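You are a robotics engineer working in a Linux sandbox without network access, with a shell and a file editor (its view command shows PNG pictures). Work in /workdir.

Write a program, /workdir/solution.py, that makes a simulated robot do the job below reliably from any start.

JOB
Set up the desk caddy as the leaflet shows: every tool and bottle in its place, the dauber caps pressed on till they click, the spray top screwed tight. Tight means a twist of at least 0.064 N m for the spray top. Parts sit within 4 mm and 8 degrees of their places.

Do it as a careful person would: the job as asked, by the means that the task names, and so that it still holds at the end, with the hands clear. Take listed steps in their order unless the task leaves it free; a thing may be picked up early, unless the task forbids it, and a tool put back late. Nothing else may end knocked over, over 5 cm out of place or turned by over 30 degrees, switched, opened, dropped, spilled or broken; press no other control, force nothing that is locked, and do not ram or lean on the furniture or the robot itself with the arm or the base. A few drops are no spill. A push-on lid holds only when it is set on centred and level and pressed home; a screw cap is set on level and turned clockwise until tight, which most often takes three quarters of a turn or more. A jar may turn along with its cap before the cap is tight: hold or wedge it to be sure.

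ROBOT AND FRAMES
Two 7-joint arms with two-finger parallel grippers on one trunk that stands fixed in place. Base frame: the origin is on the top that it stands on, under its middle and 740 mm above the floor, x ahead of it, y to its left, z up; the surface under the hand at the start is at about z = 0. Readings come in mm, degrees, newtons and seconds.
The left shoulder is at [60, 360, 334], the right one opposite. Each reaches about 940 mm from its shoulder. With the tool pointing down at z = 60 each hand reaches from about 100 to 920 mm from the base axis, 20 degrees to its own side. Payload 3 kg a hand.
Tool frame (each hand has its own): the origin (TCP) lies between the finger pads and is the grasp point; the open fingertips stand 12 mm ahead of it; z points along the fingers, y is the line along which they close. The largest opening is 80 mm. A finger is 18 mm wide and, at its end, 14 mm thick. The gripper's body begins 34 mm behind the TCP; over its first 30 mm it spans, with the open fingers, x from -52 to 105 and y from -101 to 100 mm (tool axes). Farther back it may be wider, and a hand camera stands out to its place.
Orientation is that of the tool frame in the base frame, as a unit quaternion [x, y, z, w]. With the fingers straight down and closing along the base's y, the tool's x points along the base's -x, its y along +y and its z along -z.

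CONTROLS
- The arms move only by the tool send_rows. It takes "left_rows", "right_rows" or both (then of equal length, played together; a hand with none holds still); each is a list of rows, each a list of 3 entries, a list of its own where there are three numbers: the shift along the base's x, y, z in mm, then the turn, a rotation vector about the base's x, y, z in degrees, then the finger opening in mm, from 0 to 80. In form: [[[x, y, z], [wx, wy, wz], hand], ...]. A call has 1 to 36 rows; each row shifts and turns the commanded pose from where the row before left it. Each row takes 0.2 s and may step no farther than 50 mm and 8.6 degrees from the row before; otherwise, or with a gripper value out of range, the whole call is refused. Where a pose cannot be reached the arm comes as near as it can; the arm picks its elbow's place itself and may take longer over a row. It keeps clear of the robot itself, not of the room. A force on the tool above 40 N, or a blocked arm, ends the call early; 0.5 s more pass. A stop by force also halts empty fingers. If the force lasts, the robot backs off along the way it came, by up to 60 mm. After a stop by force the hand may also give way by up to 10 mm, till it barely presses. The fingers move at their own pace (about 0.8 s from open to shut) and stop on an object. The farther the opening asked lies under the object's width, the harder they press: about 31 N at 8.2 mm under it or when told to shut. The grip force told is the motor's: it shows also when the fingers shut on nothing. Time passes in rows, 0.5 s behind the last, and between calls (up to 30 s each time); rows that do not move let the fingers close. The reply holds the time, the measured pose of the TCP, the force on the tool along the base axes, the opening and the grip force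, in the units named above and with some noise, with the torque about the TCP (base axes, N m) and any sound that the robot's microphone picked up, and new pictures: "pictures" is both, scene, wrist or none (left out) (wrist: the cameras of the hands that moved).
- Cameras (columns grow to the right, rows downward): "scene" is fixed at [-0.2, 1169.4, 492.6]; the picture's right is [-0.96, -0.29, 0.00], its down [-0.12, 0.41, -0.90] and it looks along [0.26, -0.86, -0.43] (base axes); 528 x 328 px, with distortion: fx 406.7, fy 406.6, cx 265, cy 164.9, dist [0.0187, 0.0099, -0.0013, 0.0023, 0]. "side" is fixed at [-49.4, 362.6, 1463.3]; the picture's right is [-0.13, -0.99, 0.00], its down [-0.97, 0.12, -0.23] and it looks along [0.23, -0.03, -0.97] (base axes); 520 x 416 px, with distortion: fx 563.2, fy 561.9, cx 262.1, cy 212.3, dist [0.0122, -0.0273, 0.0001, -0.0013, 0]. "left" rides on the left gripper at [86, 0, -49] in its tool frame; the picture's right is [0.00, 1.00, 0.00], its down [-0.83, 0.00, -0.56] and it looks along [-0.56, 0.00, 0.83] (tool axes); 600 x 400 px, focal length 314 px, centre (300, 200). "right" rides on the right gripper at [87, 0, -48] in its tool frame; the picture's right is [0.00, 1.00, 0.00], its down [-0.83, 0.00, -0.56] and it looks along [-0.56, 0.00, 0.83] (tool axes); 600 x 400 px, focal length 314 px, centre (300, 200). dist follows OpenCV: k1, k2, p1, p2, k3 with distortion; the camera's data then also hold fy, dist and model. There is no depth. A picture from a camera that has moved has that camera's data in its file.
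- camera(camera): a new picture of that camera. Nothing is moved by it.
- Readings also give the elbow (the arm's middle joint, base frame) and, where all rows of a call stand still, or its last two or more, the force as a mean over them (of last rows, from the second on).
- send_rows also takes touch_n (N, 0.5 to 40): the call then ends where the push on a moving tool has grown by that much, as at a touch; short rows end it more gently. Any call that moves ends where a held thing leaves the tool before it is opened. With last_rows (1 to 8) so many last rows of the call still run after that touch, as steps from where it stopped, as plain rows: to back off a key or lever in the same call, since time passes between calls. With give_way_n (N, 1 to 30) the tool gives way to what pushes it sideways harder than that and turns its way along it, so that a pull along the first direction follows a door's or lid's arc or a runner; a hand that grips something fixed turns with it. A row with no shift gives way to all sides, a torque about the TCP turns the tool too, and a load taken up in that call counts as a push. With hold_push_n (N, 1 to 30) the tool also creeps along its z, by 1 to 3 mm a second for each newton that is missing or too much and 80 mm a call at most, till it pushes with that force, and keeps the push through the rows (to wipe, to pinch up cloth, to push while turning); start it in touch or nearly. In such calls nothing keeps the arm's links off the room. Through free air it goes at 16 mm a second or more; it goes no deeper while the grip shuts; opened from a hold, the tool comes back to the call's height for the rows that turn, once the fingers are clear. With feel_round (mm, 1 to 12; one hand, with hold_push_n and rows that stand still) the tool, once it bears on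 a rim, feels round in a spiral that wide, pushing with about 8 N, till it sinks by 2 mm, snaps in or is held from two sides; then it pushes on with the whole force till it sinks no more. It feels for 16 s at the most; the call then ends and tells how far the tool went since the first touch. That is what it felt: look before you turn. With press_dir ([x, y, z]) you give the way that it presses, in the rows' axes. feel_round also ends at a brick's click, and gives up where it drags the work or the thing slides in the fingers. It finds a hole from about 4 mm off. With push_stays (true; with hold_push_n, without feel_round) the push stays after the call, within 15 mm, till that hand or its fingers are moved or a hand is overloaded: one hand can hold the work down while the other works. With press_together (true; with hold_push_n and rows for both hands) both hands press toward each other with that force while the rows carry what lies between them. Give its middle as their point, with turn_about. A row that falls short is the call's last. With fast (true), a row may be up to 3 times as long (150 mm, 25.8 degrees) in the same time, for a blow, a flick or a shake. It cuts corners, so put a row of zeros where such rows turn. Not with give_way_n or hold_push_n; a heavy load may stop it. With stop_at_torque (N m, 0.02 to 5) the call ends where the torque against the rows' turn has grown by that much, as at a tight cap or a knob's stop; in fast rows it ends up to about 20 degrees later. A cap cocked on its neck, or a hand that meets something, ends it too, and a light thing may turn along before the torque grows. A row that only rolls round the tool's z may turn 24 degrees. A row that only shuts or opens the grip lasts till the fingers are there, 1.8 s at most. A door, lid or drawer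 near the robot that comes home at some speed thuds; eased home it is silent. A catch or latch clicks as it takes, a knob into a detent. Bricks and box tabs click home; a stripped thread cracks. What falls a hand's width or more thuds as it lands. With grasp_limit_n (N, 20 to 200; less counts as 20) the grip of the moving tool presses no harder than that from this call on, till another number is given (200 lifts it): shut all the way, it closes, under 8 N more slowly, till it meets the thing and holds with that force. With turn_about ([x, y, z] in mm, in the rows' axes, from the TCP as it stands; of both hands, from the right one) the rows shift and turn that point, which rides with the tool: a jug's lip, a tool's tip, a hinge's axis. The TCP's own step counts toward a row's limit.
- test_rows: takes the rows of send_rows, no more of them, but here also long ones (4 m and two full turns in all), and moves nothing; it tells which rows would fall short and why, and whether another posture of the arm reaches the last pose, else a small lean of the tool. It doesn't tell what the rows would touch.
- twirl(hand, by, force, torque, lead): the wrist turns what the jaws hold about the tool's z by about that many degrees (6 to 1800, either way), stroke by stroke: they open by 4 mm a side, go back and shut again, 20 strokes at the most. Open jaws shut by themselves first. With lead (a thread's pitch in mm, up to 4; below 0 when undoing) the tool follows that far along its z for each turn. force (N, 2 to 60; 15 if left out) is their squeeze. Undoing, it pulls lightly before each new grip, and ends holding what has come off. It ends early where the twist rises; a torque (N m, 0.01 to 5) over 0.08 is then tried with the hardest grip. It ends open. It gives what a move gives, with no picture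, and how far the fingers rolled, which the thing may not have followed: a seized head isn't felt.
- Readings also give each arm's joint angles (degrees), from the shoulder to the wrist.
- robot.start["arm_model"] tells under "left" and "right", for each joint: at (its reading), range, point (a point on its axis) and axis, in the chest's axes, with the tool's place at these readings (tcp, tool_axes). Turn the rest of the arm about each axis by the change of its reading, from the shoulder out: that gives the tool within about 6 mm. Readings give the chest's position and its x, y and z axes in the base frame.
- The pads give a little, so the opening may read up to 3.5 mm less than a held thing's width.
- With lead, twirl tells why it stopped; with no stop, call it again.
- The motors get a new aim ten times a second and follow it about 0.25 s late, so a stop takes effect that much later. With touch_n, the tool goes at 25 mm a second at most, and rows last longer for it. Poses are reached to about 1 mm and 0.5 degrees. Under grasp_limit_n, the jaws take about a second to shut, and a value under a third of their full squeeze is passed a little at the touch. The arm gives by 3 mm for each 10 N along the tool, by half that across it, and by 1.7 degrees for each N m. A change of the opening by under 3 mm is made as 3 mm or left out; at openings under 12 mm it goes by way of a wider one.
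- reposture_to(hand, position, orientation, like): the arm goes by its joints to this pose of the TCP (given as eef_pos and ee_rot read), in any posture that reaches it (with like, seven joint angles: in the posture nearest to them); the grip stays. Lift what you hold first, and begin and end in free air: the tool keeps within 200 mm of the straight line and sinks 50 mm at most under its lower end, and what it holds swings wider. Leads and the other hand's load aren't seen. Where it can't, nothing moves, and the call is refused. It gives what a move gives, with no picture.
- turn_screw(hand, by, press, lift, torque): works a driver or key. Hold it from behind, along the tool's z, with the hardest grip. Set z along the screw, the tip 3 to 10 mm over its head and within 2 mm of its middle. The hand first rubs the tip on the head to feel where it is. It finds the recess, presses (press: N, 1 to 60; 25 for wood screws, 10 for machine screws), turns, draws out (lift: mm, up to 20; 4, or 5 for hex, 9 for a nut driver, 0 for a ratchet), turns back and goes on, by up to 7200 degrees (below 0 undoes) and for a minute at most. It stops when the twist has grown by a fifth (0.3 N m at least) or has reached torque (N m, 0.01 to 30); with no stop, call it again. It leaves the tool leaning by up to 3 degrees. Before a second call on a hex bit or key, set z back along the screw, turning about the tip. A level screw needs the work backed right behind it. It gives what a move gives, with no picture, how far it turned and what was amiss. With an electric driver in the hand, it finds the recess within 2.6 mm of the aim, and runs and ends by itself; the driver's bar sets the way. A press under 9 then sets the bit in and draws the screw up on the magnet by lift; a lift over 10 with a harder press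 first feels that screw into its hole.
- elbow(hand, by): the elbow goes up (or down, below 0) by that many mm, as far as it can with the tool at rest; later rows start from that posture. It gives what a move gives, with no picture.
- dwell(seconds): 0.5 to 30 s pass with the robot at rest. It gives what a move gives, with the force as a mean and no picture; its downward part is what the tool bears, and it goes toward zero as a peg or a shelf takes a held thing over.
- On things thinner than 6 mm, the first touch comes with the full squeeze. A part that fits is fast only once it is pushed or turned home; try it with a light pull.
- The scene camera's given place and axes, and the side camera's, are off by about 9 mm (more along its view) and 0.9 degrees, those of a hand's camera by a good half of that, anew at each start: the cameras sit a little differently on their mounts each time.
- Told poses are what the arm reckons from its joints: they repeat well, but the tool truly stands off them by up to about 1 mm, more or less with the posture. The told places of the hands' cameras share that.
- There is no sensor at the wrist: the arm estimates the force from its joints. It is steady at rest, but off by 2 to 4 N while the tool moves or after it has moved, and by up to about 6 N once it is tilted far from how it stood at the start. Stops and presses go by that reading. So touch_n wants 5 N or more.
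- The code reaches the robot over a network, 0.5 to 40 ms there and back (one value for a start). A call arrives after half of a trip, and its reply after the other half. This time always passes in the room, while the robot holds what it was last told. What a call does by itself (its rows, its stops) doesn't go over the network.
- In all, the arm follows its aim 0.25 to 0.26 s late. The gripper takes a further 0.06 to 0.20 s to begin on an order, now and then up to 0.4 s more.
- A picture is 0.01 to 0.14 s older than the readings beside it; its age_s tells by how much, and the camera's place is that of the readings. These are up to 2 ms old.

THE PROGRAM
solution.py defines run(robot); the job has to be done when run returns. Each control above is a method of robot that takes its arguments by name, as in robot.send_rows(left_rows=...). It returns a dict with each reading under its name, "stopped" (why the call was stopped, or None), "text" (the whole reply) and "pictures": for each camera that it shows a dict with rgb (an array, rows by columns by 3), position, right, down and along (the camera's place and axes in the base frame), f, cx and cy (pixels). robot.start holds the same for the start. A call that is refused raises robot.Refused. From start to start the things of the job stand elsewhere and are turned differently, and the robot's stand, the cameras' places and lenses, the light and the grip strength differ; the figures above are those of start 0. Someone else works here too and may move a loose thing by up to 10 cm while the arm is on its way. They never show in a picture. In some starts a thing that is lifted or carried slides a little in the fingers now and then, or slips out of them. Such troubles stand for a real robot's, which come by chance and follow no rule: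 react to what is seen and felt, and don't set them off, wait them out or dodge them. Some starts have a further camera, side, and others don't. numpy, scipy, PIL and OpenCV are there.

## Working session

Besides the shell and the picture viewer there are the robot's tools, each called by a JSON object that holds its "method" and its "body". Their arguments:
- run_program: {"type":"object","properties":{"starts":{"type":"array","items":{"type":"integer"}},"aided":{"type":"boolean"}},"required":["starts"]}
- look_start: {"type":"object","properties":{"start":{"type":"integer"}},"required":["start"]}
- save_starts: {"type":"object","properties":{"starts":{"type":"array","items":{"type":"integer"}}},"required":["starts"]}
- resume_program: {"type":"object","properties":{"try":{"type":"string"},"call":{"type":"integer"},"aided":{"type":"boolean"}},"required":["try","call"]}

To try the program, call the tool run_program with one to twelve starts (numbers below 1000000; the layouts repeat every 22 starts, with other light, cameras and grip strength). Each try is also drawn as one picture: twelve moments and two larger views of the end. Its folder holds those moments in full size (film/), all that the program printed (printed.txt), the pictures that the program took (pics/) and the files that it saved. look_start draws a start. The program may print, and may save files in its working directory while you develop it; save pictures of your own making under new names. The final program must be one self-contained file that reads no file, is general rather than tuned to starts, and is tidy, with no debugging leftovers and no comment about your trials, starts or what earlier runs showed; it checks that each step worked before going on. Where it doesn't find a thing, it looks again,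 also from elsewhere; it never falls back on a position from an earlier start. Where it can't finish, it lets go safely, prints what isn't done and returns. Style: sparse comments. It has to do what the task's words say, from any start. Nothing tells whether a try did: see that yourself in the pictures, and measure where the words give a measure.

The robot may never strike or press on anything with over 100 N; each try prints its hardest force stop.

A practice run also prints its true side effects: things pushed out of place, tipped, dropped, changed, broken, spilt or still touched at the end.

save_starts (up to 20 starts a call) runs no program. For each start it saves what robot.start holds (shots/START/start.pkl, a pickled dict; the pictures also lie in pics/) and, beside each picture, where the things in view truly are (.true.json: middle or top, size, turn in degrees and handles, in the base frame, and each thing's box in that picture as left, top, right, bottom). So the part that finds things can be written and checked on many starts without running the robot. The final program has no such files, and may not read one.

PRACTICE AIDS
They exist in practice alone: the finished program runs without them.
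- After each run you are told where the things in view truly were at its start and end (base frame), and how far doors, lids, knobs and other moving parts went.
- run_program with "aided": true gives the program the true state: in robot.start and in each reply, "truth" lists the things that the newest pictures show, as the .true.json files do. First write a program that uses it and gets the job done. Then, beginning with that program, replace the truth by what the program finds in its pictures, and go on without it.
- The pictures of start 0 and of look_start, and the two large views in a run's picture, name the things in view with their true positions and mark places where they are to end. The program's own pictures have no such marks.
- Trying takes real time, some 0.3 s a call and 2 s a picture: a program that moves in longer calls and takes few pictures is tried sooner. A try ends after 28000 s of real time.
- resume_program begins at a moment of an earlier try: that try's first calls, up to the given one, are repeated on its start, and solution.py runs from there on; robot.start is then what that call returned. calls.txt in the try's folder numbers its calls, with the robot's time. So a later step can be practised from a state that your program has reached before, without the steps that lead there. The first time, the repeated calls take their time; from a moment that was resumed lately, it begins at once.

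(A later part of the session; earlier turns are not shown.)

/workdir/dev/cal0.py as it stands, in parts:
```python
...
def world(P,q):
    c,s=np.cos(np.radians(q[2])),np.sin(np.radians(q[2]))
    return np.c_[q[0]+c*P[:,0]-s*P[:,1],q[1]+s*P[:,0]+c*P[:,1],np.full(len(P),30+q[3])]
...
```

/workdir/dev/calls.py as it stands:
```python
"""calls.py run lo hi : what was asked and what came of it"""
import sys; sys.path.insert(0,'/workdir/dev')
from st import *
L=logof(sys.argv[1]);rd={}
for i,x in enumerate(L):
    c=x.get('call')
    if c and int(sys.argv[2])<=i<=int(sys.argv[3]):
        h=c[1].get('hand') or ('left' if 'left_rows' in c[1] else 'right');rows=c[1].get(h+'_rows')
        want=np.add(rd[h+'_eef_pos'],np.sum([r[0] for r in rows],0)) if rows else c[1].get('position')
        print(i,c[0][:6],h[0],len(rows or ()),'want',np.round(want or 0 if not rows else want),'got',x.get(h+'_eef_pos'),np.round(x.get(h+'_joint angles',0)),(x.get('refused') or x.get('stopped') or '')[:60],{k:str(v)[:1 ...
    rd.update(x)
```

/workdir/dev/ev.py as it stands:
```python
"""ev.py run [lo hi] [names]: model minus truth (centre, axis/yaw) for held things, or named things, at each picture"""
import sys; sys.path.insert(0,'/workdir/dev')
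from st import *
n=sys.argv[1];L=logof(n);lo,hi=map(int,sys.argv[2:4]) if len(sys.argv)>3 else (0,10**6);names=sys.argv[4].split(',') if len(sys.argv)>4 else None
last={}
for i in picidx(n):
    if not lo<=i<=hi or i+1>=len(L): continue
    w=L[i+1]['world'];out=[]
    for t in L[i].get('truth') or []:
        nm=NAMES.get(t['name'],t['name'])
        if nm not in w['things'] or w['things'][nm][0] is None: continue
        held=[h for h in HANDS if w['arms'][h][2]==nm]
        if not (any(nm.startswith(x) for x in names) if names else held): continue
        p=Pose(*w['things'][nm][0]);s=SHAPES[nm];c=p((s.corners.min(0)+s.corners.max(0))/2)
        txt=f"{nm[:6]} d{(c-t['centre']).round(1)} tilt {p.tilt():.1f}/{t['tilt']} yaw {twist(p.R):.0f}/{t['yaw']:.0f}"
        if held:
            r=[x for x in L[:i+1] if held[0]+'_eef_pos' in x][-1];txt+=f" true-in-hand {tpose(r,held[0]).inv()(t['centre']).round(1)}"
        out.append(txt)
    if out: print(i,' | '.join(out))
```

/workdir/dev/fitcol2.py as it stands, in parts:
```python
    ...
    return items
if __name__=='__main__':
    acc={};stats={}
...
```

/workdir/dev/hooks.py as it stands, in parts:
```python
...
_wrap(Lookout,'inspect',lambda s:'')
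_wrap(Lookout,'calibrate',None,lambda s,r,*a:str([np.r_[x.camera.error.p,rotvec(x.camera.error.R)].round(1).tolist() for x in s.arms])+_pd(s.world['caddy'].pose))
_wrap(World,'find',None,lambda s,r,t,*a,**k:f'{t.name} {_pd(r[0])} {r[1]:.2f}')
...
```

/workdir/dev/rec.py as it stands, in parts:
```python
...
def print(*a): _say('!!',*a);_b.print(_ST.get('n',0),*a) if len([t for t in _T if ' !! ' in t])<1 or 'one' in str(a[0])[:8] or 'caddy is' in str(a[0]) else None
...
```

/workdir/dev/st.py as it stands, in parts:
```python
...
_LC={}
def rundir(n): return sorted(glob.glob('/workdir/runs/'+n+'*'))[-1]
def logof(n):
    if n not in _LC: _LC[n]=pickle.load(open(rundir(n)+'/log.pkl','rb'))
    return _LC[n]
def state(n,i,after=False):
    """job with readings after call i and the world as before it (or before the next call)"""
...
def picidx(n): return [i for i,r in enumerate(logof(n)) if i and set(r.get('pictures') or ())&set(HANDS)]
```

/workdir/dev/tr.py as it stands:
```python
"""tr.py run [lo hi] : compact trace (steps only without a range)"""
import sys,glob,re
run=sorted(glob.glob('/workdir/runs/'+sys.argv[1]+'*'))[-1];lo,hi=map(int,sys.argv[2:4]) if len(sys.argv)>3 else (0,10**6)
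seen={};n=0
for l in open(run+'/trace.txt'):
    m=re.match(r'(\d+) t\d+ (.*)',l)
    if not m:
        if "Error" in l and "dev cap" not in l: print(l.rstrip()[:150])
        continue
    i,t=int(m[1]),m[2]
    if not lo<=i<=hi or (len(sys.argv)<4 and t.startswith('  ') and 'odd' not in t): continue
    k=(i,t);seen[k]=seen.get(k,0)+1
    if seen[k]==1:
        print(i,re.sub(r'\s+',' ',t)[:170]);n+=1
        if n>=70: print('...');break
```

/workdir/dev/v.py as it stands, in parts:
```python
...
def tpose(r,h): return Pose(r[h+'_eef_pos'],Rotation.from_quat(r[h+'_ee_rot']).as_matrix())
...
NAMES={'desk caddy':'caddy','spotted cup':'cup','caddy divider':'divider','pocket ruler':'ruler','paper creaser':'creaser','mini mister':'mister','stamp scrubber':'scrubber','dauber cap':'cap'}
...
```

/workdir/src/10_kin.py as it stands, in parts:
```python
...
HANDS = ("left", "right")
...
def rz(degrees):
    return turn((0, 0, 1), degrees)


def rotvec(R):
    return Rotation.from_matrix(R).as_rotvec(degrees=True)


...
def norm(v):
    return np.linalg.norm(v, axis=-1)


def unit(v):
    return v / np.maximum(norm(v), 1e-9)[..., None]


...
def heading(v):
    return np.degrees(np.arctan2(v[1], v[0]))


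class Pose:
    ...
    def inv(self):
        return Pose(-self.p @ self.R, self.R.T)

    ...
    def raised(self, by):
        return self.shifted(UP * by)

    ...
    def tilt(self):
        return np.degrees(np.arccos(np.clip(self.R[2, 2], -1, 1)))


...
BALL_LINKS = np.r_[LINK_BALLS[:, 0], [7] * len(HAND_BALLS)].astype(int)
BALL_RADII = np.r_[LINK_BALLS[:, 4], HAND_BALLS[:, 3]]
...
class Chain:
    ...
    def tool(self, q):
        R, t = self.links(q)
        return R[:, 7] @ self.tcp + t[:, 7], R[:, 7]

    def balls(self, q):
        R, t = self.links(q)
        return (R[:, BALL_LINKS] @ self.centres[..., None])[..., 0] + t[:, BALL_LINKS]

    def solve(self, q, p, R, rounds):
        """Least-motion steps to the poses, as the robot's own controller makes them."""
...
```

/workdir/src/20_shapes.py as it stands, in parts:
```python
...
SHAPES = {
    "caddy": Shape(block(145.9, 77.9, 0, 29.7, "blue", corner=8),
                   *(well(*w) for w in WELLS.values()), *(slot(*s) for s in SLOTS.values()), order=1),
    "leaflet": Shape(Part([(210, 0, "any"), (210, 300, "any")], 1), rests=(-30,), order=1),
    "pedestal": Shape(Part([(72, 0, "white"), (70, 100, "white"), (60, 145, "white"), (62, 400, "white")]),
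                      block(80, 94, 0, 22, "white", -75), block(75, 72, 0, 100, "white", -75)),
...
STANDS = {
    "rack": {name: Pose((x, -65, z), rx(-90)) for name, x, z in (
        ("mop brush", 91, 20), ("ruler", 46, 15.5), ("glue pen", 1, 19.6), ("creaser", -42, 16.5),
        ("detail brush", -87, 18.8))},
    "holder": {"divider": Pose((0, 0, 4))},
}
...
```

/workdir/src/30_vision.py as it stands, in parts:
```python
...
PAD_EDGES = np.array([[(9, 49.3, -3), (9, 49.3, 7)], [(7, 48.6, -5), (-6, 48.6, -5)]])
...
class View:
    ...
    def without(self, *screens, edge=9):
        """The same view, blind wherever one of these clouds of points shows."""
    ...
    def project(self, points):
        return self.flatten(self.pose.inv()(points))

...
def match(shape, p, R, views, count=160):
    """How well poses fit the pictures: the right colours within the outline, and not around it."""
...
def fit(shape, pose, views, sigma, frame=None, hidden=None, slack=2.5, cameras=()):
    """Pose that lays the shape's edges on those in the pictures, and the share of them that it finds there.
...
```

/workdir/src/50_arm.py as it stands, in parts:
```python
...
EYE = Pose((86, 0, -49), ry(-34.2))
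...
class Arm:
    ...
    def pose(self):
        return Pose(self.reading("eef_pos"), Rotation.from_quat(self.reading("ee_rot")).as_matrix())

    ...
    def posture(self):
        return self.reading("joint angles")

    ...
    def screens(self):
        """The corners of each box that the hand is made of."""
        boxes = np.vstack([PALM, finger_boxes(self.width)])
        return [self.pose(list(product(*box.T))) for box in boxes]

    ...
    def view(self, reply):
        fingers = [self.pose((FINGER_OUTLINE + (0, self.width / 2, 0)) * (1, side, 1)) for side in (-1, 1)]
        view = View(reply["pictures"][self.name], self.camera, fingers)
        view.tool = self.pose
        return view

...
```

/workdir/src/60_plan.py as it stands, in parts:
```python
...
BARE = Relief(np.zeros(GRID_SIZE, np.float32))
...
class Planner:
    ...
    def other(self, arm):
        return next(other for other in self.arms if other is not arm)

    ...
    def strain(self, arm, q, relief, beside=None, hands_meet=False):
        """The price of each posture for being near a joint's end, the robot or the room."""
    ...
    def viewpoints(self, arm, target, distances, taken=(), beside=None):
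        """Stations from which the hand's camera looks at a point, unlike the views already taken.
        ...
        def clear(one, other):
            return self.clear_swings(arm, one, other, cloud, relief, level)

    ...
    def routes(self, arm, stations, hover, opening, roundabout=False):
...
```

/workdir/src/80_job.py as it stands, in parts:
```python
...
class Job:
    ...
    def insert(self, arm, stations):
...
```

```bash
cd /workdir && cat > dev/slides.py <<'E'
"""slides.py prefix: true place of each held thing against the hold that the pick gave, in the level frame of the pick (x,y,z)"""
import sys; sys.path.insert(0,'/workdir/dev')
from st import *
import st
for run in sorted(glob.glob('/workdir/runs/'+sys.argv[1]+'*')):
    n=run.split('/')[-1];L=logof(n);rd={};first={};out=[];prev=None
    for i,x in enumerate(L[:-1]):
        rd.update(x);w=x.get('world')
        if not w: continue
        for h in HANDS:
            nm=w['arms'][h][2]
            if not nm: first.pop(h,None);continue
            if h not in first or first[h][0]!=nm: first[h]=(nm,Pose(*w['arms'][h][3]),Pose(*w['arms'][h][4][1]),[])
            _,hold,level,seen=first[h];kind='cap' if 'cap' in nm else nm;s=SHAPES[kind];tool=tpose(rd,h)
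            c=hold((s.corners.min(0)+s.corners.max(0))/2)
            for t in x.get('truth') or [] if x.get('pictures') else []:
                if NAMES.get(t['name'],t['name']) in (nm,) or (kind=='cap' and 'cap' in t['name']):
                    d=level.R.T@(tool.inv()(t['centre'])-c)
                    if kind=='cap' and norm(d)>25: continue
                    dt=t['tilt']-(tool@hold).tilt()
                    if (norm(d)>2.6 or abs(dt)>2.5) and (not seen or norm(d-seen[-1])>1.5): out.append(f'{i} {nm[:6]} {d.round(1)} t{dt:.0f}')
                    seen.append(d)
    print(n[-3:],' | '.join(out));st._LC.clear()
E
python dev/slides.py 031
```

```text
220 142 divide [3.3 0.3 2. ] t4
221 
222 619 detail [-3.6 -0.1 -0.6] t-0
223 126 pink d [-2.7  0.3  0.3] t-0 | 290 spritz [-2.4 -1.4  0.2] t2 | 309 spritz [-5.2  0.4  0.8] t-1 | 352 spritz [-2.8  0.7 -0.1] t-0 | 370 mister [-4.  -0.1  0.5] t-0
224 78 divide [3.4 0.3 0.2] t-0 | 292 teal d [-2.5  0.1  3.3] t4
225 
226 
227 
228 66 divide [  2.3  -0.5 -19.6] t1 | 76 divide [ -6.8   0.4 -19.7] t-13
229 713 ruler [-6.9  0.7 -0.8] t3
230 421 cup [ 2.7 -0.9 -0.5] t-0 | 623 detail [-3.5 -0.8  0.1] t0
231 339 scrubb [ 0.6  1.  -0.8] t-4
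```

```bash
cd /workdir && grep calibrate runs/031_start*/trace.txt | awk -F: '{a[$1]=$0} END{for(k in a) print a[k]}' | sort | cut -c15-17,28-170 | sed 's/calibrate//'; python dev/ev.py 031_start223 270 380 spritz,mister,caddy | cut -c1-210
```

```text
220:65 t113    [[7.1, -5.9, -11.6, 0.6, -0.1, -0.1], [-2.3, -1.0, 0.0, 0.0, -0.7, -0.1]][320.  346.3  -0. ] y-91.1 t0
221:59 t114    [[-5.4, -1.8, -8.7, 0.3, -0.2, -0.0], [5.2, 2.7, -7.1, -0.2, 0.3, -0.1]][304.6 309.6  -0. ] y-91.2 t0
222:64 t111    [[2.8, 1.1, -8.8, 0.2, -0.2, 0.5], [0.1, -0.2, 13.8, -0.4, 0.3, -0.3]][308.  129.3  -0. ] y-90.0 t0
223:63 t104    [[0.7, -4.3, 7.7, 0.3, -0.0, 0.3], [4.0, -0.3, -0.1, -0.4, 0.1, -0.3]][323.2 142.    0. ] y-95.1 t0
224:63 t103    [[4.8, -2.7, 9.6, 0.5, -0.2, 0.1], [-0.9, -2.3, -5.5, -0.2, -0.6, 0.2]][315.2 221.9   0. ] y-90.1 t0
225:64 t105    [[2.4, -6.8, 4.8, -0.3, 0.5, -0.5], [-1.7, 1.0, -0.7, -0.2, -0.2, 0.2]][319.2 140.3  -0. ] y-92.2 t0
226:65 t113    [[-2.3, 2.6, 9.6, 0.6, 0.0, 0.0], [6.8, -2.6, -0.2, 0.1, 0.4, -0.1]][307.1 227.3  -0. ] y-104.5 t0
227:64 t103    [[-3.8, -1.5, 0.8, -0.3, -0.2, -0.1], [1.2, 4.3, 4.3, 0.5, -0.1, -0.3]][329.   39.4   0. ] y-95.1 t0
228:60 t104    [[-2.0, -4.0, 3.4, -0.0, -0.2, 0.6], [-1.6, -1.9, -1.2, 0.1, -0.3, 0.6]][307.1 -69.9  -0. ] y-90.0 t0
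229:65 t115    [[0.9, -0.6, -4.7, -0.9, 0.2, 0.0], [1.3, -1.7, -1.9, -0.4, 0.5, -0.3]][308.  230.2  -0. ] y-90.1 t0
230:65 t116    [[4.9, -0.0, -6.8, 0.7, -0.5, -0.0], [-2.4, 4.1, 0.8, -0.1, -0.1, 0.1]][254.  278.8  -0. ] y-90.5 t0
231:60 t100    [[-2.5, -3.3, 10.0, -0.1, 0.6, 0.0], [0.9, -0.2, 2.7, -0.3, -0.4, 0.0]][308.2  29.5  -0. ] y-90.0 t0
287 caddy d[ 0.3 -0.4 -0.1] tilt 0.0/0 yaw -95/-95 | spritz d[-2.5 -0.8 -0.6] tilt 0.0/0 yaw 0/94 | mister d[ 0.4 -0.6  0. ] tilt 0.0/0 yaw -0/42
290 caddy d[ 0.3 -0.4 -0.1] tilt 0.0/0 yaw -95/-95 | spritz d[-2.7  0.1 -0.3] tilt 0.3/2 yaw 0/94 true-in-hand [-8.6 -1.4 39.6] | mister d[ 0.4 -0.6  0. ] tilt 0.0/0 yaw -0/42
293 caddy d[ 0.8 -1.3 -0.1] tilt 0.0/0 yaw -96/-95 | spritz d[ 0.3 -3.2 14.5] tilt 3.1/1 yaw 130/-137 true-in-hand [-8.6 -0.9 40.8] | mister d[ 0.4 -0.6  0. ] tilt 0.0/0 yaw -0/42
296 caddy d[ 1.  -1.2 -0.1] tilt 0.0/0 yaw -96/-95 | spritz d[ 0.6 -3.4 14.4] tilt 0.1/3 yaw 129/-137 true-in-hand [-7.7 -1.3 40.7] | mister d[ 0.4 -0.6  0. ] tilt 0.0/0 yaw -0/42
309 caddy d[ 2.  -5.2 -0.1] tilt 0.0/0 yaw -96/-96 | spritz d[-0.8 -5.5 13.3] tilt 0.2/2 yaw 129/-128 true-in-hand [-5.7  0.4 39.8] | mister d[ 0.4 -0.6  0. ] tilt 0.0/0 yaw -0/42
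312 caddy d[ 0.7 -1.6 -0.1] tilt 0.0/0 yaw -96/-96 | spritz d[-1.1 -0.1  0.9] tilt 6.1/2 yaw 129/-128 true-in-hand [-5.7  0.4 39.8] | mister d[ 0.4 -0.6  0. ] tilt 0.0/0 yaw -0/42
327 caddy d[ 0.7 -1.6 -0.1] tilt 0.0/0 yaw -96/-96 | spritz d[-1.2 -0.4  1.9] tilt 0.0/8 yaw 144/-114 true-in-hand [-6.1  0.5 40.4] | mister d[ 0.4 -0.6  0. ] tilt 0.0/0 yaw -0/42
333 caddy d[-0.2 -0.7 -0.1] tilt 0.0/0 yaw -96/-96 | spritz d[-2.2  1.1  2.3] tilt 1.1/8 yaw 144/-114 true-in-hand [-6.1  0.5 40.4] | mister d[ 0.4 -0.6  0. ] tilt 0.0/0 yaw -0/42
352 caddy d[ 1.8  2.3 -0.1] tilt 0.0/0 yaw -96/-97 | spritz d[-3.8  1.9  2.5] tilt 0.1/2 yaw 159/-93 true-in-hand [-8.2  0.7 40.1] | mister d[ 0.4 -0.6  0. ] tilt 0.0/0 yaw -0/42
355 caddy d[ 0.4 -0.1 -0.1] tilt 0.0/0 yaw -97/-97 | spritz d[ 0.9  0.4 -0.2] tilt 4.4/2 yaw 159/-93 true-in-hand [-8.2  0.7 40.1] | mister d[ 0.4 -0.6  0. ] tilt 0.0/0 yaw -0/42
358 caddy d[ 0.4 -0.1 -0.1] tilt 0.0/0 yaw -97/-97 | spritz d[ 3.4 -4.5 -0.6] tilt 0.0/0 yaw -97/-93 | mister d[ 0.4 -0.6  0. ] tilt 0.0/0 yaw -0/42
367 caddy d[ 0.4 -0.1 -0.1] tilt 0.0/0 yaw -97/-97 | spritz d[ 3.4 -4.5 -0.6] tilt 0.0/0 yaw -97/-93 | mister d[ 2.6 -3.   0. ] tilt 0.0/0 yaw -0/42
370 caddy d[ 0.4 -0.1 -0.1] tilt 0.0/0 yaw -97/-97 | spritz d[ 3.4 -4.5 -0.6] tilt 0.0/0 yaw -97/-93 | mister d[ 2.8 -3.  -0.5] tilt 0.2/0 yaw 0/42 true-in-hand [-5.4 -0.1 35.2]
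373 caddy d[ 0.7 -1.6 -0.1] tilt 0.0/0 yaw -97/-97 | spritz d[ 3.7 -6.1 -0.6] tilt 0.0/0 yaw -97/-93 | mister d[ 0.9 -3.9 -1.2] tilt 0.3/0 yaw -21/20 true-in-hand [-5.6  0.6 34.5]
```

```bash
cd /workdir && python dev/tr.py 031_start223 276 376 | cut -c1-130
```

```text
280  travel right [ 204. -754. 380.] c0.0 q[-69, -24, -1, 137, 0, 68, 0]
284 refused reposture_to it found no way there; nothing moved
286  travel left [ 67. -161. 100.] c0.0 q[42, 27, 47, 132, -62, 36, -72]
287  sight spritz bottle [-2.6 0.2 0. ] 0.0 0.44
287  find spritz bottle [ 65.5 -160.8 0. ] y0.0 t0 0.50
287  find spritz bottle [ 78.4 -170.3 16.8] y-127.1 t90 0.24
287  find spritz bottle None 0.00
288  feel False left [ 0.1 -0.6 0.1] F[-2. 0. -1.]
290  hold [ 0.1 -0.2 -0. ] [ 0.2 -0. 0. ] like 0.61 own w 15.1 
290 insert spritz bottle left s80 b15 y-210 c1.3
292  travel left [281. 132. 135.] c1.3 q[-65, 25, 107, 160, -43, 52, 1]
293  hold [-1.6 -1.8 13.7] [ 0.9 3. -0. ] like 0.59 own w 15.1 SLID
293  sight caddy [ 0.5 -0.9 0. ] -0.4 0.41
293  aim [ 1.5 -0.6 -60.1] [-2.8 -1.2 0. ] True
293 !! spritz bottle: it has shifted in the fingers
293 insert spritz bottle left s66 b12 y-210 c2.7
295  travel left [283. 131. 120.] c2.7 q[-63, 23, 104, 161, -46, 45, 2]
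296  hold [ 0.2 0.2 -0. ] [-0.1 -0. -0. ] like 0.47 own w 15.1 
296  sight caddy [0.1 0.1 0. ] -0.0 0.45
296  aim [ -0.1 0.5 -46. ] [0. 0.1 0. ] True
297  feel True left [-0.3 -0.8 17.3] F[-1. -3. -1.]
298  push [279.6 131.9 86.3] Fz9 Tz0.05 
299  feel True left [-0.1 -0.2 16.9] F[ 2. -2. 1.]
300 !! spritz bottle: it won't go in
300 insert spritz bottle left s66 b12 y-210 c2.7
302  travel left [284. 132. 120.] c2.7 q[-64, 22, 105, 161, -44, 44, 0]
308  travel right [429. 45. 246.] c2.9 q[35, 9, 8, 121, 18, 57, -117]
311  travel right [283. -39. 244.] c6.0 q[38, -26, 18, 162, 33, 33, -61]
312  hold [ -1.3 0.5 -12. ] [-0.1 -6.3 -0.1] like 0.61 wit2 w 15.4 SLID
312  sight caddy [-1.3 3.6 0. ] -0.2 0.74
312  aim [ -0.9 -5.5 -36. ] [6. 1. 0.] False
312 !! spritz bottle: it has shifted in the fingers
312 insert spritz bottle left s78 b18 y-210 c0.7
318  travel right [ 203. -754. 380.] c0.0 q[-69, -24, -1, 137, 0, 68, 0]
320  travel left [285. 127. 133.] c0.7 q[-62, 18, 106, 157, -31, 51, 6]
326  travel right [136. 50. 246.] c3.5 q[116, -23, -34, 154, -42, 41, 83]
332  travel right [482. 18. 296.] c3.9 q[32, 9, 6, 112, 16, 66, -120]
333  hold [-2.5 -0.3 0.6] [-0.1 1.1 -0. ] like 0.59 wit2 w 15.4 
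333  sight caddy [-0.9 0.9 0. ] -0.2 0.79
333  aim [ -0.5 0.2 -48.8] [-1. -0.3 -0. ] False
334  feel True left [-0.3 -0.9 8.3] F[-1. -1. 2.]
335  push [280.9 125.9 86.5] Fz5 Tz-0.06 
336  feel True left [-0.3 0.4 8. ] F[ 2. -2. -1.]
337 !! spritz bottle: it won't go in
337 insert spritz bottle left s77 b17 y-210 c0.8
343  travel right [ 204. -755. 380.] c0.0 q[-68, -24, -2, 137, -1, 68, 1]
345  travel left [286. 128. 132.] c1.7 q[-66, 17, 108, 157, -24, 48, 14]
351  travel right [135. 50. 246.] c2.3 q[116, -23, -35, 154, -42, 41, 84]
354  travel right [396. -67. 295.] c4.1 q[118, -65, -72, 139, -49, 69, -44]
355  hold [-1.1 2.8 -2.1] [-0.6 5.5 -0.4] like 0.64 wit2 w 15.4 SLID
355  sight caddy [-1.4 -2.4 0. ] -0.8 0.83
355  aim [ -7.7 3. -45.1] [-3.8 -2.3 -0. ] False
356  feel True left [ 0.1 -0.1 4.8] F[ 0. -1. 0.]
358  sight spritz bottle [ 2.6 -4.2 0. ] -0.0 0.22
358 take mister left s76 b15 y0 c1.4 at [ 215.4 -125.6 0. ] y-0.0 t0
364  travel right [ 204. -754. 380.] c0.0 q[-69, -24, -1, 136, -1, 68, 1]
366  travel left [ 215. -125. 102.] c0.0 q[-62, -32, 132, 123, 37, 56, -1]
367  sight mister [ 2.2 -2.4 0. ] -0.0 0.55
368  feel False left [-0. 0.1 0.9] F[ 0. -1. 0.]
370  hold [ 0.1 -0.4 -0. ] [0.2 0.1 0.1] like 0.82 own w 21.8 
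370 insert mister left s77 b15 y-45 c0.3
372  travel left [273. 83. 131.] c0.3 q[-56, 10, 107, 155, -19, 45, 2]
373  hold [ 0.3 -0.1 0. ] [0.1 0. 0. ] like 0.81 own w 21.8 
373  sight caddy [ 0.3 -1.6 0. ] 0.1 0.48
373  aim [ 0.6 -1.7 -44.9] [-0.3 0.1 -0. ] True
374  feel False left [ 0.5 -0.9 1.4] F[-1. -0. 4.]
375 !! mister: it won't go in
375 insert mister left s77 b15 y-45 c0.2
376 Traceback (most recent call last):
```

```bash
cd /workdir && cat > dev/pickerr.py <<'E'
"""pickerr.py prefix: at each pick of an upright round thing, model - truth along the view's heading and across"""
import sys; sys.path.insert(0,'/workdir/dev')
from st import *
import st,re
for run in sorted(glob.glob('/workdir/runs/'+sys.argv[1]+'*')):
    n=run.split('/')[-1];L=logof(n);out={h:[] for h in HANDS};name=None
    for l in open(run+'/trace.txt'):
        m=re.match(r'(\d+) t\d+ take (.*?) (left|right) s',l)
        if m: name,h=m[2],m[3]
        m=re.match(r'(\d+) t\d+\s+sight (.*?) \[',l)
        if m and m[2]==name:
            i=int(m[1]);x=L[i];p=L[i+1]['world']['things'][name][0] if i+1<len(L) else None
            for t in x.get('truth') or []:
                if NAMES.get(t['name'],t['name'])==name and p and t['tilt']<5 and name not in('cup',):
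                    T=tpose(x,h);lv=rz(heading(T.R[:,1])-90);d=(Pose(*p)(SHAPES[name].centre)-t['centre'])@lv
                    out[h].append('%s %.1f,%.1f'%(name[:3],d[0],d[1]))
            name=None
    print(n[-3:],' || '.join(h[0]+': '+' '.join(v) for h,v in out.items()));st._LC.clear()
print(t)
E
python dev/pickerr.py 031
```

```text
220 l:  || r: div 0.4,-1.2
221 l:  || r: dom 0.2,-0.3 dom 2.4,0.4 div 0.1,0.1 bla 0.7,0.2 tea 0.9,-0.7 pin 0.8,0.2 spr 0.7,0.6 mis 0.9,0.2 scr 0.8,-0.3
222 l: bla 0.3,-0.3 tea 0.1,0.1 pin 0.2,0.9 spr -0.6,0.7 || r: div 0.7,1.0 mis -1.2,0.1 scr -0.2,0.2 dom -0.4,-0.8
223 l: tea 2.4,-0.6 pin 2.5,-0.6 spr 1.7,1.9 mis 4.0,-0.2 || r: div -2.8,-0.1 bla -1.4,0.3
224 l: mis -0.5,-0.3 bla 1.0,-1.3 || r: div -2.7,0.8 dom 0.1,-0.3 tea 0.8,0.8 pin -1.1,0.3
225 l: bla -1.4,0.6 tea -1.2,0.5 pin -1.3,0.5 || r: div 0.3,-0.7
226 l: scr 0.7,0.5 || r: div -1.8,1.2 bla -0.3,0.2 tea -0.6,0.4 pin 1.2,1.6 spr 0.1,0.1 mis -0.9,1.0 dom 0.4,1.8
227 l: div -1.1,-0.7 pin -0.0,-1.1 mis 0.3,-0.6 scr 1.1,-0.9 dom 0.8,-1.1 dom 1.3,-0.6 || r: bla 0.9,-0.3 tea 0.8,-0.4 spr 1.2,-0.5
228 l: div -2.9,-0.2 || r: 
229 l: pin -0.7,-0.1 || r: div -0.7,-0.4 bla 0.4,-0.2 tea 0.6,-0.4 spr 0.8,-0.7 mis -0.1,-0.9 scr 0.6,-0.6 scr 0.6,-0.8 dom 0.2,0.0
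230 l: dom -0.3,-0.0 || r: div 0.2,0.8 bla -0.1,1.3 tea -1.3,-0.2 pin -1.4,-0.3 spr -1.0,1.4 mis -1.5,-0.5 scr -0.4,-0.6 dom -0.2,-0.1
231 l: div 1.3,0.7 bla -0.3,0.8 tea 0.5,0.1 pin -0.3,0.6 spr 1.0,0.8 mis -0.1,0.2 scr -0.6,-0.2 || r: dom 0.2,0.6
{'name': 'dauber cap', 'centre': [350.0, 4.0, 80.0], 'size': [32.0, 32.0, 19.0], 'yaw': -76.0, 'tilt': 0, 'foot_top_z': [70.0, 89.0]}
```

```bash
cd /workdir && cat > dev/t_cal.py <<'E'
"""t_cal.py run...: camera errors from the whole run against those from the survey"""
import sys; sys.path.insert(0,'/workdir/dev')
from st import *
import st
def allviews(n,upto=10**6):
    L=logof(n);j=state(n,picidx(n)[24]);W=j.world;rd=j.arms[0].readings;rd.update(L[0]);V=[];t0=L[0]['truth'][0]
    for i,x in enumerate(L[:-1]):
        rd.update({k:v for k,v in x.items() if k!='pictures'})
        if not i or i>upto: continue
        for a in j.arms:
            p=(x.get('pictures') or {}).get(a.name);t=[t for t in x.get('truth') or [] if 'desk' in t['name']]
            if p and (not t or (norm(np.subtract(t[0]['centre'],t0['centre']))<0.5 and t[0]['yaw']==t0['yaw'])):
                v=a.view({'pictures':{a.name:{**p,'rgb':cv2.imdecode(p['rgb'],1)}}});v.i,v.h,v.w=i,a.name,a.width
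                w=L[i]['world']['things'];held=[L[i]['world']['arms'][h][2] for h in HANDS]
                v=v.without(*[Pose(*q[0])(SHAPES['cap' if 'cap' in k else k].points[::20]) for k,q in w.items() if q[0] and k!='leaflet' and (k in held or (q[1] and q[1] not in STANDS))],*j.planner.other(a).screens(),edge=5)
                V.append(v)
    return j,V
def at_tcp(e,z=25):
    """where a point ahead of the fingers is put by a camera with this error, along the tool's x and y"""
    return e
if __name__=='__main__':
  for n in sys.argv[1:]:
    j,V=allviews(n);cams=[a.camera for a in j.arms];c=j.world['caddy'];e0=[c_.error for c_ in cams];p=c.pose
    for c_ in cams: c_.doubt=(4,4,10,.5,.5,.5)
    for sl in (3,1.5): p,_=fit(c.shape,p,V,(10,10,0,0,0,5),slack=sl,cameras=cams)
    out=[]
    for a,e in zip(j.arms,e0):
        P=np.array([(0,0,25.),(0,0,120)]);d=(EYE@e)((EYE@a.camera.error).inv()(P))-P;ray=unit(P-EYE.p);d-=ray*(d[:,2:]/ray[:,2:])
        out.append(f"{a.name[0]} n{sum(v.camera is a.camera for v in V)} {np.r_[a.camera.error.p-e.p,rotvec(a.camera.error.R@e.R.T)].round(1)} near {d[0,:2].round(1)} far {d[1,:2].round(1)}")
    print(n[-3:],' | '.join(out));st._LC.clear()
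    pickle.dump({a.name:(a.camera.error.p,a.camera.error.R) for a in j.arms},open(rundir(n)+'/bestcal.pkl','wb'))
E
export OMP_NUM_THREADS=1; (python dev/t_cal.py 031_start22{1,2,3,4,5} > /tmp/o1 2>&1 &  python dev/t_cal.py 031_start22{6,7,9} 031_start23{0,1} > /tmp/o2 2>&1; wait; cat /tmp/o1 /tmp/o2 | sed 's/  */ /g')
```

```text
221 l n10 [-0.6 1.6 -0.5 0.1 -0. 0. ] near [ 1.1 -1.3] far [ 0.6 -1.1] | r n64 [-0.1 -0.8 -0. -0. -0.1 0.1] near [0.6 0.8] far [0.6 0.7]
222 l n34 [-1. 0.4 -0.1 0.1 0.1 0. ] near [ 1.2 -0.2] far [ 0.6 -0.2] | r n39 [-0.2 0.6 -1.2 0.2 -0. 0.1] near [ 0.9 -0.3] far [ 0.2 -0.1]
223 l n29 [-0.4 -1.9 1.9 -0.3 -0. -0. ] near [-0.1 1.4] far [0.8 1. ] | r n33 [-1.2 0.3 -0.1 -0. 0.1 0. ] near [ 1.5 -0.3] far [ 0.8 -0.4]
224 l n10 [ 0.1 -1.6 0.2 -0.2 0. -0. ] near [-0.3 1.2] far [-0.2 0.9] | r n14 [-0.6 0.5 0. 0.1 0.1 0. ] near [ 0.6 -0.3] far [ 0.4 -0.2]
225 l n10 [-0.1 2.4 -0.8 0.3 0. 0. ] near [ 0.3 -1.7] far [-0.1 -1.3] | r n13 [-0.3 0. -0.5 0. 0. -0. ] near [0.6 0. ] far [0.3 0.1]
226 l n10 [-0.1 -0.2 -0.3 -0. 0. -0. ] near [0.2 0.1] far [-0. 0.1] | r n14 [-1.2 -0.5 -0.4 -0.1 0.1 -0. ] near [1.5 0.3] far [0.8 0.2]
227 l n34 [ 0.8 0. -0.3 0. -0.1 -0. ] near [-0.9 0. ] far [-0.7 0.1] | r n26 [ 0.6 0.3 -0. 0.1 -0.1 -0. ] near [-0.7 -0.2] far [-0.5 -0.1]
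229 l n31 [ 0.6 0.9 -0.8 0.1 -0.1 0. ] near [-0.3 -0.7] far [-0.5 -0.6] | r n47 [ 0.6 -0.1 -0.6 -0. -0.1 -0. ] near [-0.3 0. ] far [-0.4 0. ]
230 l n25 [-1.6 -0. -1.1 -0.1 0.2 0. ] near [ 2.1 -0.1] far [ 0.7 -0.3] | r n83 [-0.7 0.9 -0.6 0.1 0.1 0.1] near [ 0.8 -0.7] far [ 0.1 -0.7]
231 l n17 [-1.3 0.9 -0.9 0.1 0.2 0. ] near [ 1.8 -0.6] far [ 0.8 -0.4] | r n10 [-0.8 0.4 -1.1 0.1 -0. 0. ] near [ 1.6 -0.3] far [ 0.8 -0.2]
```

```bash
cd /workdir && python dev/sv.py 4 2.2/330 031_start223:367:mister 031_start223:370:mister 031_start223:373:mister 031_start223:287:spritz 031_start223:290:spritz 031_start223:296:spritz 031_start223:333:spritz 031_start223:358:spritz
```

```text
(no output)
```

View /workdir/view/a.png

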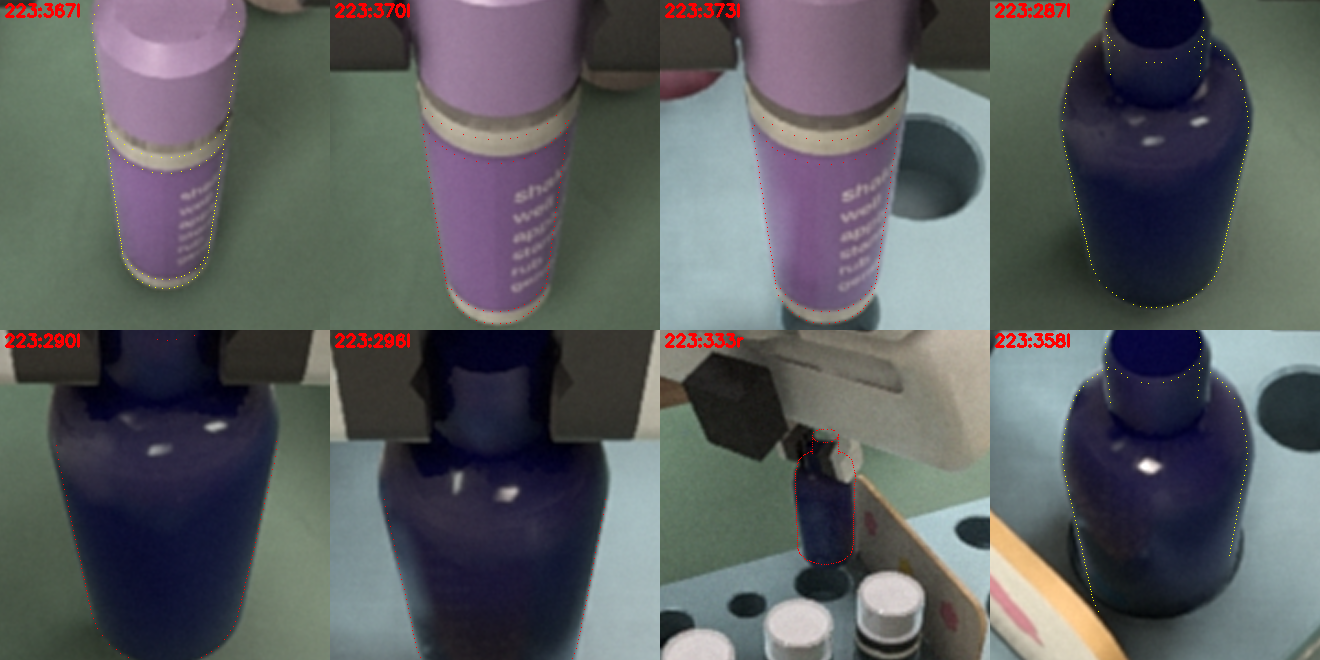

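```bash
cd /workdir && cat > /tmp/a.py <<'E'
import sys; sys.path.insert(0,'/workdir/dev')
from st import *
ims=[]
for n,h in (('031_start223','left'),('031_start223','right'),('031_start222','left')):
    L=logof(n);I=[i for i in picidx(n) if h in L[i]['pictures']][:8];k=picidx(n)[24]
    j=state(n,k);a=[a for a in j.arms if a.name==h][0];V=[]
    for i in I:
        a.readings.update({k:v for k,v in L[i].items() if k!='pictures'});p=L[i]['pictures'][h]
        V.append(a.view({'pictures':{h:{**p,'rgb':cv2.imdecode(p['rgb'],1)}}}))
    print(p['f'],p['cx'],p['cy'],a.width,(V[0].tool.inv()@V[0].told).p.round(1),a.camera.error.p.round(1))
    im=np.median([v.rgb for v in V],0).astype(np.uint8)[...,::-1];v=V[0];sc=3
    im=cv2.resize(im,None,fx=sc,fy=sc,interpolation=cv2.INTER_CUBIC)
    for ends in [*PAD_EDGES,np.array([(9,40,12),(9,54,12)]),np.array([(9,40,12),(9,40,-6)]),np.array([(9,40,12),(-9,40,12)])]:
        for s in(-1,1):
            for u in ((v.project(v.tool(np.linspace(*ends*(1,s,1),12)))[0]+.5)*sc).astype(int): cv2.circle(im,tuple(map(int,u)),1,(0,0,255),-1)
    ims.append(np.hstack([im[-330:,150:650],im[-330:,-650:-150]]))
cv2.imwrite('view/a.png',np.vstack(ims))
E
python /tmp/a.py
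```

```text
314.5 300.0 200.0 80.1 [ 86.4  -0.3 -48. ] [ 0.7 -4.3  7.7]
314.5 300.0 200.0 80.1 [ 86.1  -0.6 -49.6] [ 4.  -0.3 -0.1]
314.5 300.0 200.0 80.0 [ 85.9  -0.7 -48.5] [ 2.8  1.1 -8.8]
```

View /workdir/view/a.png

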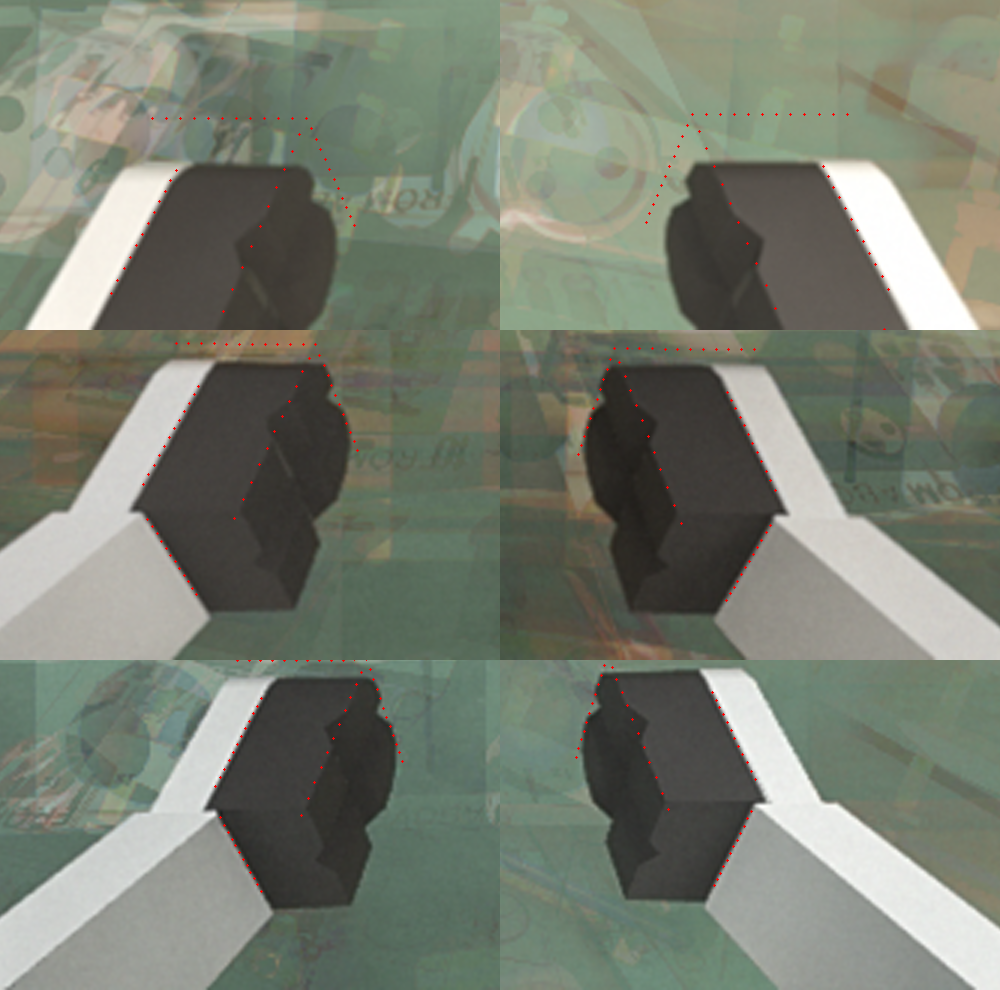

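```bash
cd /workdir && cat > /tmp/a.py <<'E'
import sys; sys.path.insert(0,'/workdir/dev')
from st import *
import st
for s in range(220,232):
  n=f'031_start{s}';L=logof(n);k=picidx(n)[21];j=state(n,k);out=[]
  for a in j.arms:
    h=a.name;I=[i for i in picidx(n) if h in L[i]['pictures']][:8];V=[]
    for i in I:
        a.readings.update({k:v for k,v in L[i].items() if k!='pictures'});p=L[i]['pictures'][h]
        V.append(a.view({'pictures':{h:{**p,'rgb':cv2.imdecode(p['rgb'],1)}}}))
    g=np.median([v.rgb.mean(2) for v in V],0).astype(np.float32);v=V[0];zs=np.arange(3,18,.05);r=[]
    for sd in(-1,1):
        P=np.array([[(9,sd*y,z) for z in zs] for y in np.linspace(42.5,47.5,9)]);uv=v.project(v.tool(P))[0].astype(np.float32)
        pr=cv2.remap(g,uv[...,0],uv[...,1],cv2.INTER_LINEAR).mean(0);sl=ndimage.gaussian_filter1d(pr,6,order=1);w=np.maximum(sl-.7*sl.max(),0);r.append(w@zs/w.sum())
    low=v.project(v.tool(PAD_EDGES[1]))[0][:,1]
    out.append(f'{h[0]} {np.round(r,1)} rows {low.round()}')
  print(s,*out);st._LC.clear()
E
python /tmp/a.py
```

```text
220 l [10.1  9.6] rows [361. 383.] r [10. 10.] rows [362. 387.]
221 l [9.8 9.9] rows [352. 376.] r [ 9.5 10. ] rows [337. 362.]
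222 l [9.7 9.8] rows [340. 365.] r [10.1 10.4] rows [385. 412.]
223 l [7.6 7.5] rows [399. 424.] r [ 9.8 10.1] rows [355. 380.]
224 l [9.1 8.9] rows [398. 423.] r [ 9.8 10. ] rows [354. 378.]
225 l [10.2 10.3] rows [392. 415.] r [ 9.8 10. ] rows [348. 374.]
226 l [10.2 10. ] rows [375. 403.] r [10.1 10. ] rows [368. 392.]
227 l [10.1 10. ] rows [367. 392.] r [9.9 9.9] rows [354. 381.]
228 l [10.3 10. ] rows [378. 403.] r [10.  10.1] rows [363. 388.]
229 l [10.   9.8] rows [343. 367.] r [10. 10.] rows [358. 382.]
230 l [9.7 9.8] rows [351. 376.] r [9.8 9.9] rows [339. 365.]
231 l [10.3 10.2] rows [393. 418.] r [ 9.9 10.1] rows [359. 384.]
```

```bash
cd /workdir && python dev/tr.py 031_start220 128 175 | cut -c1-140; python dev/calls.py 031_start220 140 164 | cut -c1-170
```

```text
128  push [303.6 365.8 95.5] Fz7 Tz-0.13 
129  feel True left [ 1.8 -0.8 20.9] F[ 0. -2. 0.]
130 !! divider: it won't go in
130 insert divider right s72 b1 y-181 c0.0
132  travel left [204. 755. 380.] c0.0 q[-122, -35, 44, 135, 25, 73, -21]
135  travel right [304. 366. 126.] c0.2 q[59, 55, 20, 67, -19, 60, -98]
136 refused reposture_to it found no way there; nothing moved
141  travel left [319. 597. 295.] c4.4 q[-144, 82, 114, 143, -49, 97, -86]
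143  test row 10 (row 10: the arm would meet the other arm; short by 31.0 mm and 12.0 de
144  test row 9 (row 9: the arm would meet the other arm; short by 24.0 mm and 8.0 degre
145  test row 11 (row 11: the arm would meet the other arm; short by 15.0 mm and 4.0 deg
146  test row 8 (row 8: the arm would meet the other arm; short by 9.0 mm and 3.0 degree
148  travel left [453. 440. 353.] c7.1 q[-108, 73, 121, 137, -56, 97, -114]
149  hold [22.3 0.2 4.3] [ 0.1 -3.8 -0. ] like 0.88 wit2 w 3.1 SLID
149  sight caddy [ 2.3 -0.5 0. ] 0.0 0.84
149  aim [ 19.1 -0.6 -52.7] [-0.4 -3.7 -0.4] False
149 !! divider: it has shifted in the fingers
149 insert divider right s68 b4 y-181 c0.0
152 refused reposture_to it found no way there; nothing moved
155 refused reposture_to it found no way there; nothing moved
158 refused reposture_to it found no way there; nothing moved
161 refused reposture_to it found no way there; nothing moved
164 refused reposture_to it found no way there; nothing moved
164 !! divider: the left hand finds no way there
164 insert divider right s68 b4 y-181 c0.0
167 refused reposture_to it found no way there; nothing moved
170 refused reposture_to it found no way there; nothing moved
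173 refused reposture_to it found no way there; nothing moved
140 test_r l 17 want [322. 597. 295.] got None 0  
141 send_r l 16 want [322. 597. 295.] got [319.0, 596.8, 295.4] [-144.   82.  114.  143.  -49.   97.  -86.]  
142 send_r l 2 want [319. 597. 295.] got [319.0, 596.9, 295.3] [-144.   82.  114.  143.  -49.   97.  -86.]  
143 test_r l 17 want [406. 220. 245.] got None 0  
144 test_r l 17 want [437. 166. 295.] got None 0  
145 test_r l 17 want [522. 251. 295.] got None 0  
146 test_r l 17 want [522. 251. 295.] got None 0  
147 test_r l 17 want [452. 441. 352.] got None 0  
148 send_r l 16 want [452. 441. 352.] got [452.9, 440.3, 353.1] [-108.   73.  121.  137.  -56.   97. -114.]  
149 send_r l 2 want [453. 440. 353.] got [452.8, 440.4, 353.1] [-108.   73.  121.  137.  -56.   97. -114.]  
150 test_r l 1 want [453. 440. 420.] got None 0  
151 send_r l 2 want [453. 440. 420.] got [452.4, 440.5, 419.6] [-106.   70.  127.  129.  -50.  103. -115.]  
152 repost l 0 want [365. 539. 160.] got None 0 it found no way there; nothing moved 
153 test_r l 1 want [452. 440. 420.] got None 0  
154 send_r l 1 want [452. 440. 420.] got [452.3, 440.9, 420.6] [-106.   70.  127.  129.  -50.  103. -115.]  
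155 repost l 0 want [398. 491. 219.] got None 0 it found no way there; nothing moved 
156 test_r l 1 want [452. 441. 421.] got None 0  
157 send_r l 1 want [452. 441. 421.] got [452.3, 440.9, 420.5] [-106.   70.  127.  129.  -50.  103. -115.]  
158 repost l 0 want [420. 459. 196.] got None 0 it found no way there; nothing moved 
159 test_r l 1 want [452. 441. 420.] got None 0  
160 send_r l 1 want [452. 441. 420.] got [452.3, 440.9, 420.5] [-106.   70.  127.  129.  -50.  103. -115.]  
161 repost l 0 want [542. 363. 303.] got None 0 it found no way there; nothing moved 
162 test_r l 1 want [452. 441. 420.] got None 0  
163 send_r l 1 want [452. 441. 420.] got [452.3, 440.9, 420.5] [-106.   70.  127.  129.  -50.  103. -115.]  
164 repost l 0 want [390. 504. 171.] got None 0 it found no way there; nothing moved 
```

```bash
cd /workdir && cat > /tmp/a.py <<'E'
import sys; sys.path.insert(0,'/workdir/dev')
from st import *
j=state('031_start229',300,True);l,r=j.arms;P=j.planner
print(l.pose.p,l.posture,r.pose.p,r.posture)
low,_=r.chain.solve(r.posture[None],r.pose.raised(-30).p[None],r.pose.R[None],8)
st=P.viewpoints(l,r.held.pose.p,(220,280,340,420,500),[],np.r_[[r.posture],low])
print(len(st),[(round(s.cost,1),s.tool.p.round(),s.posture.round()) for s in st[:3]])
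print(P.strain(l,l.posture[None],BARE,r.posture))
b=l.chain.balls(l.posture[None])[0];o=r.chain.balls(r.posture[None])[0]
g=norm(b[:,None]-o)-BALL_RADII[:,None]-BALL_RADII;k=np.unravel_index(g.argmin(),g.shape);print(g.min(),k,BALL_LINKS[list(k)])
for ra in(False,True): print([(round(x.cost,1),len(x.swings)) for x in P.routes(l,st,0,80,ra)][:4])
E
python /tmp/a.py; python dev/calls.py 031_start229 298 302 | cut -c1-150; grep -n "refused" runs/031_start229/trace.txt | cut -c1-40 | tr '\n' ' ' | cut -c1-600
```

```text
[203.6 753.9 380. ] [-70.  -24.5   0.1 136.7  -0.3  67.6   0.6] [267.6 215.6 126.7] [ 65.6  27.    4.7 113.9  -3.3  39.1 -32.7]
0 []
[0.]
69.96514527063451 (np.int64(5), np.int64(19)) [1 5]
[]
[]
298 send_r r 3 want [269. 216. 127.] got [268.7, 214.9, 126.6] [ 68.  27.   2. 114.  -1.  39. -19.]  
299 test_r r 17 want [267. 216.  97.] got None 0  
300 send_r r 16 want [267. 216. 127.] got [267.6, 215.6, 126.7] [ 66.  27.   5. 114.  -3.  39. -33.]  
301 send_r r 2 want [268. 216. 127.] got [267.7, 215.6, 126.7] [ 66.  27.   5. 114.  -3.  39. -33.]  
302 send_r r 15 want [267. 217.  92.] got [267.2, 218.0, 105.3] [ 66.  30.   5. 113.  -4.  37. -32.] stopped in row 11 (right hand): the force on the 
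436:586 t1136 refused reposture_to it fo 437:589 t1138 refused reposture_to it fo 438:593 t1143 refused reposture_to it fo 442:599 t1146 refused reposture_to it fo 446:605 t1150 refused reposture_to it fo 450:611 t1152 refused reposture_to it fo 451:614 t1154 refused reposture_to it fo 453:618 t1157 refused reposture_to it fo 456:623 t1160 refused reposture_to it fo 457:626 t1163 refused reposture_to it fo 459:630 t1165 refused reposture_to it fo 460:633 t1166 refused reposture_to it fo 461:636 t1169 refused reposture_to it fo 463:640 t1172 refused reposture_to it fo 466:645 t1175 refused repo
```

```bash
cd /workdir && python dev/tr.py 031_start229 526 640 | grep -v "test row" | cut -c1-150 | head -50
```

```text
528  sight spray top [2.4 0.1 0. ] 0.0 0.20
528 take dome brush right s38 b0 y0 c2.9 at [449.9 228.9 0. ] y0.0 t0
530  travel right [450. 229. 78.] c1.0 q[28, 54, 37, 86, -38, 53, -134]
531  sight dome brush [-0.1 0. 0. ] 0.0 0.39
531  find dome brush [449.9 228.9 0. ] y0.0 t0 0.49
531  find dome brush [413.6 205.9 16.9] y124.8 t72 0.36
531  find dome brush None 0.00
531  find dome brush [505.2 203. 46.9] y139.2 t72 0.08
531  find dome brush [464.4 117.5 30.9] y76.8 t72 0.12
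531  find dome brush [524.1 139.7 22.9] y-37.1 t72 0.09
532  feel False left [0.2 0.5 0.7] F[0. 0. 1.]
534  hold [-0.7 -0. -0. ] [ 0. -0. -0.] like 0.79 own w 50.6 
534 insert dome brush right s39 b0 y-150 c1.8
537  travel right [265. 339. 92.] c2.2 q[41, 61, 47, 78, -47, 61, -190]
538  hold [-0.8 -0.1 -0.1] [ 0.1 -0.1 -0. ] like 0.85 own w 50.6 
538  sight caddy [0. 1.2 0. ] -0.3 0.89
538  aim [ -0.1 0.7 -47.9] [ 0.2 -0.4 -0. ] True
539  feel True left [0.3 0.9 4.8] F[-0. 1. 2.]
541  sight dome brush [-0.2 0.2 0. ] 0.0 0.45
541 !! cup: no hand gets at it
542 take creaser left s61 b-75 y90 c16.3 at [452.3 566.9 16.5] y162.9 t90
548  travel right [ 204. -755. 380.] c0.0 q[-68, -24, -2, 136, -1, 68, 1]
554  travel left [434. 509. 40.] c3.1 q[-24, 18, -4, 149, -77, 10, -58]
555  sight creaser [0.5 1.5 0. ] 0.1 0.93
556  feel False left [ 0.6 -0.2 0.2] F[2. 0. 1.]
558  hold [0. 0. 0.] [0. 0. 0.] like 0.89 own w 17.4 
558 hand_over creaser left s61 b-75 y90 -> s100 b-15 y-90
560  travel left [494. 103. 237.] c0.0 q[26, 7, -14, 136, 77, 71, -169]
566  travel right [390. -43. 315.] c0.0 q[43, -24, -3, 158, -45, 13, 8]
569  hold [0.1 0.7 1.6] [-0. 0.5 0.1] like 0.85 wit2 w 17.4 
573  feel False left [ 0.2 0.4 -0.1] F[-3. 1. 3.]
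577 insert creaser right s100 b-15 y-90 c0.0
582  travel left [204. 755. 380.] c0.0 q[-68, -24, -2, 137, -1, 68, 0]
585  travel right [282. 283. 154.] c0.0 q[82, 39, -18, 89, 29, 62, -128]
586 refused reposture_to it found no way there; nothing moved
589 refused reposture_to it found no way there; nothing moved
593 refused reposture_to it found no way there; nothing moved
599 refused reposture_to it found no way there; nothing moved
605 refused reposture_to it found no way there; nothing moved
611 refused reposture_to it found no way there; nothing moved
614 refused reposture_to it found no way there; nothing moved
618 refused reposture_to it found no way there; nothing moved
623 refused reposture_to it found no way there; nothing moved
626 refused reposture_to it found no way there; nothing moved
630 refused reposture_to it found no way there; nothing moved
633 refused reposture_to it found no way there; nothing moved
636 refused reposture_to it found no way there; nothing moved
640 refused reposture_to it found no way there; nothing moved
```

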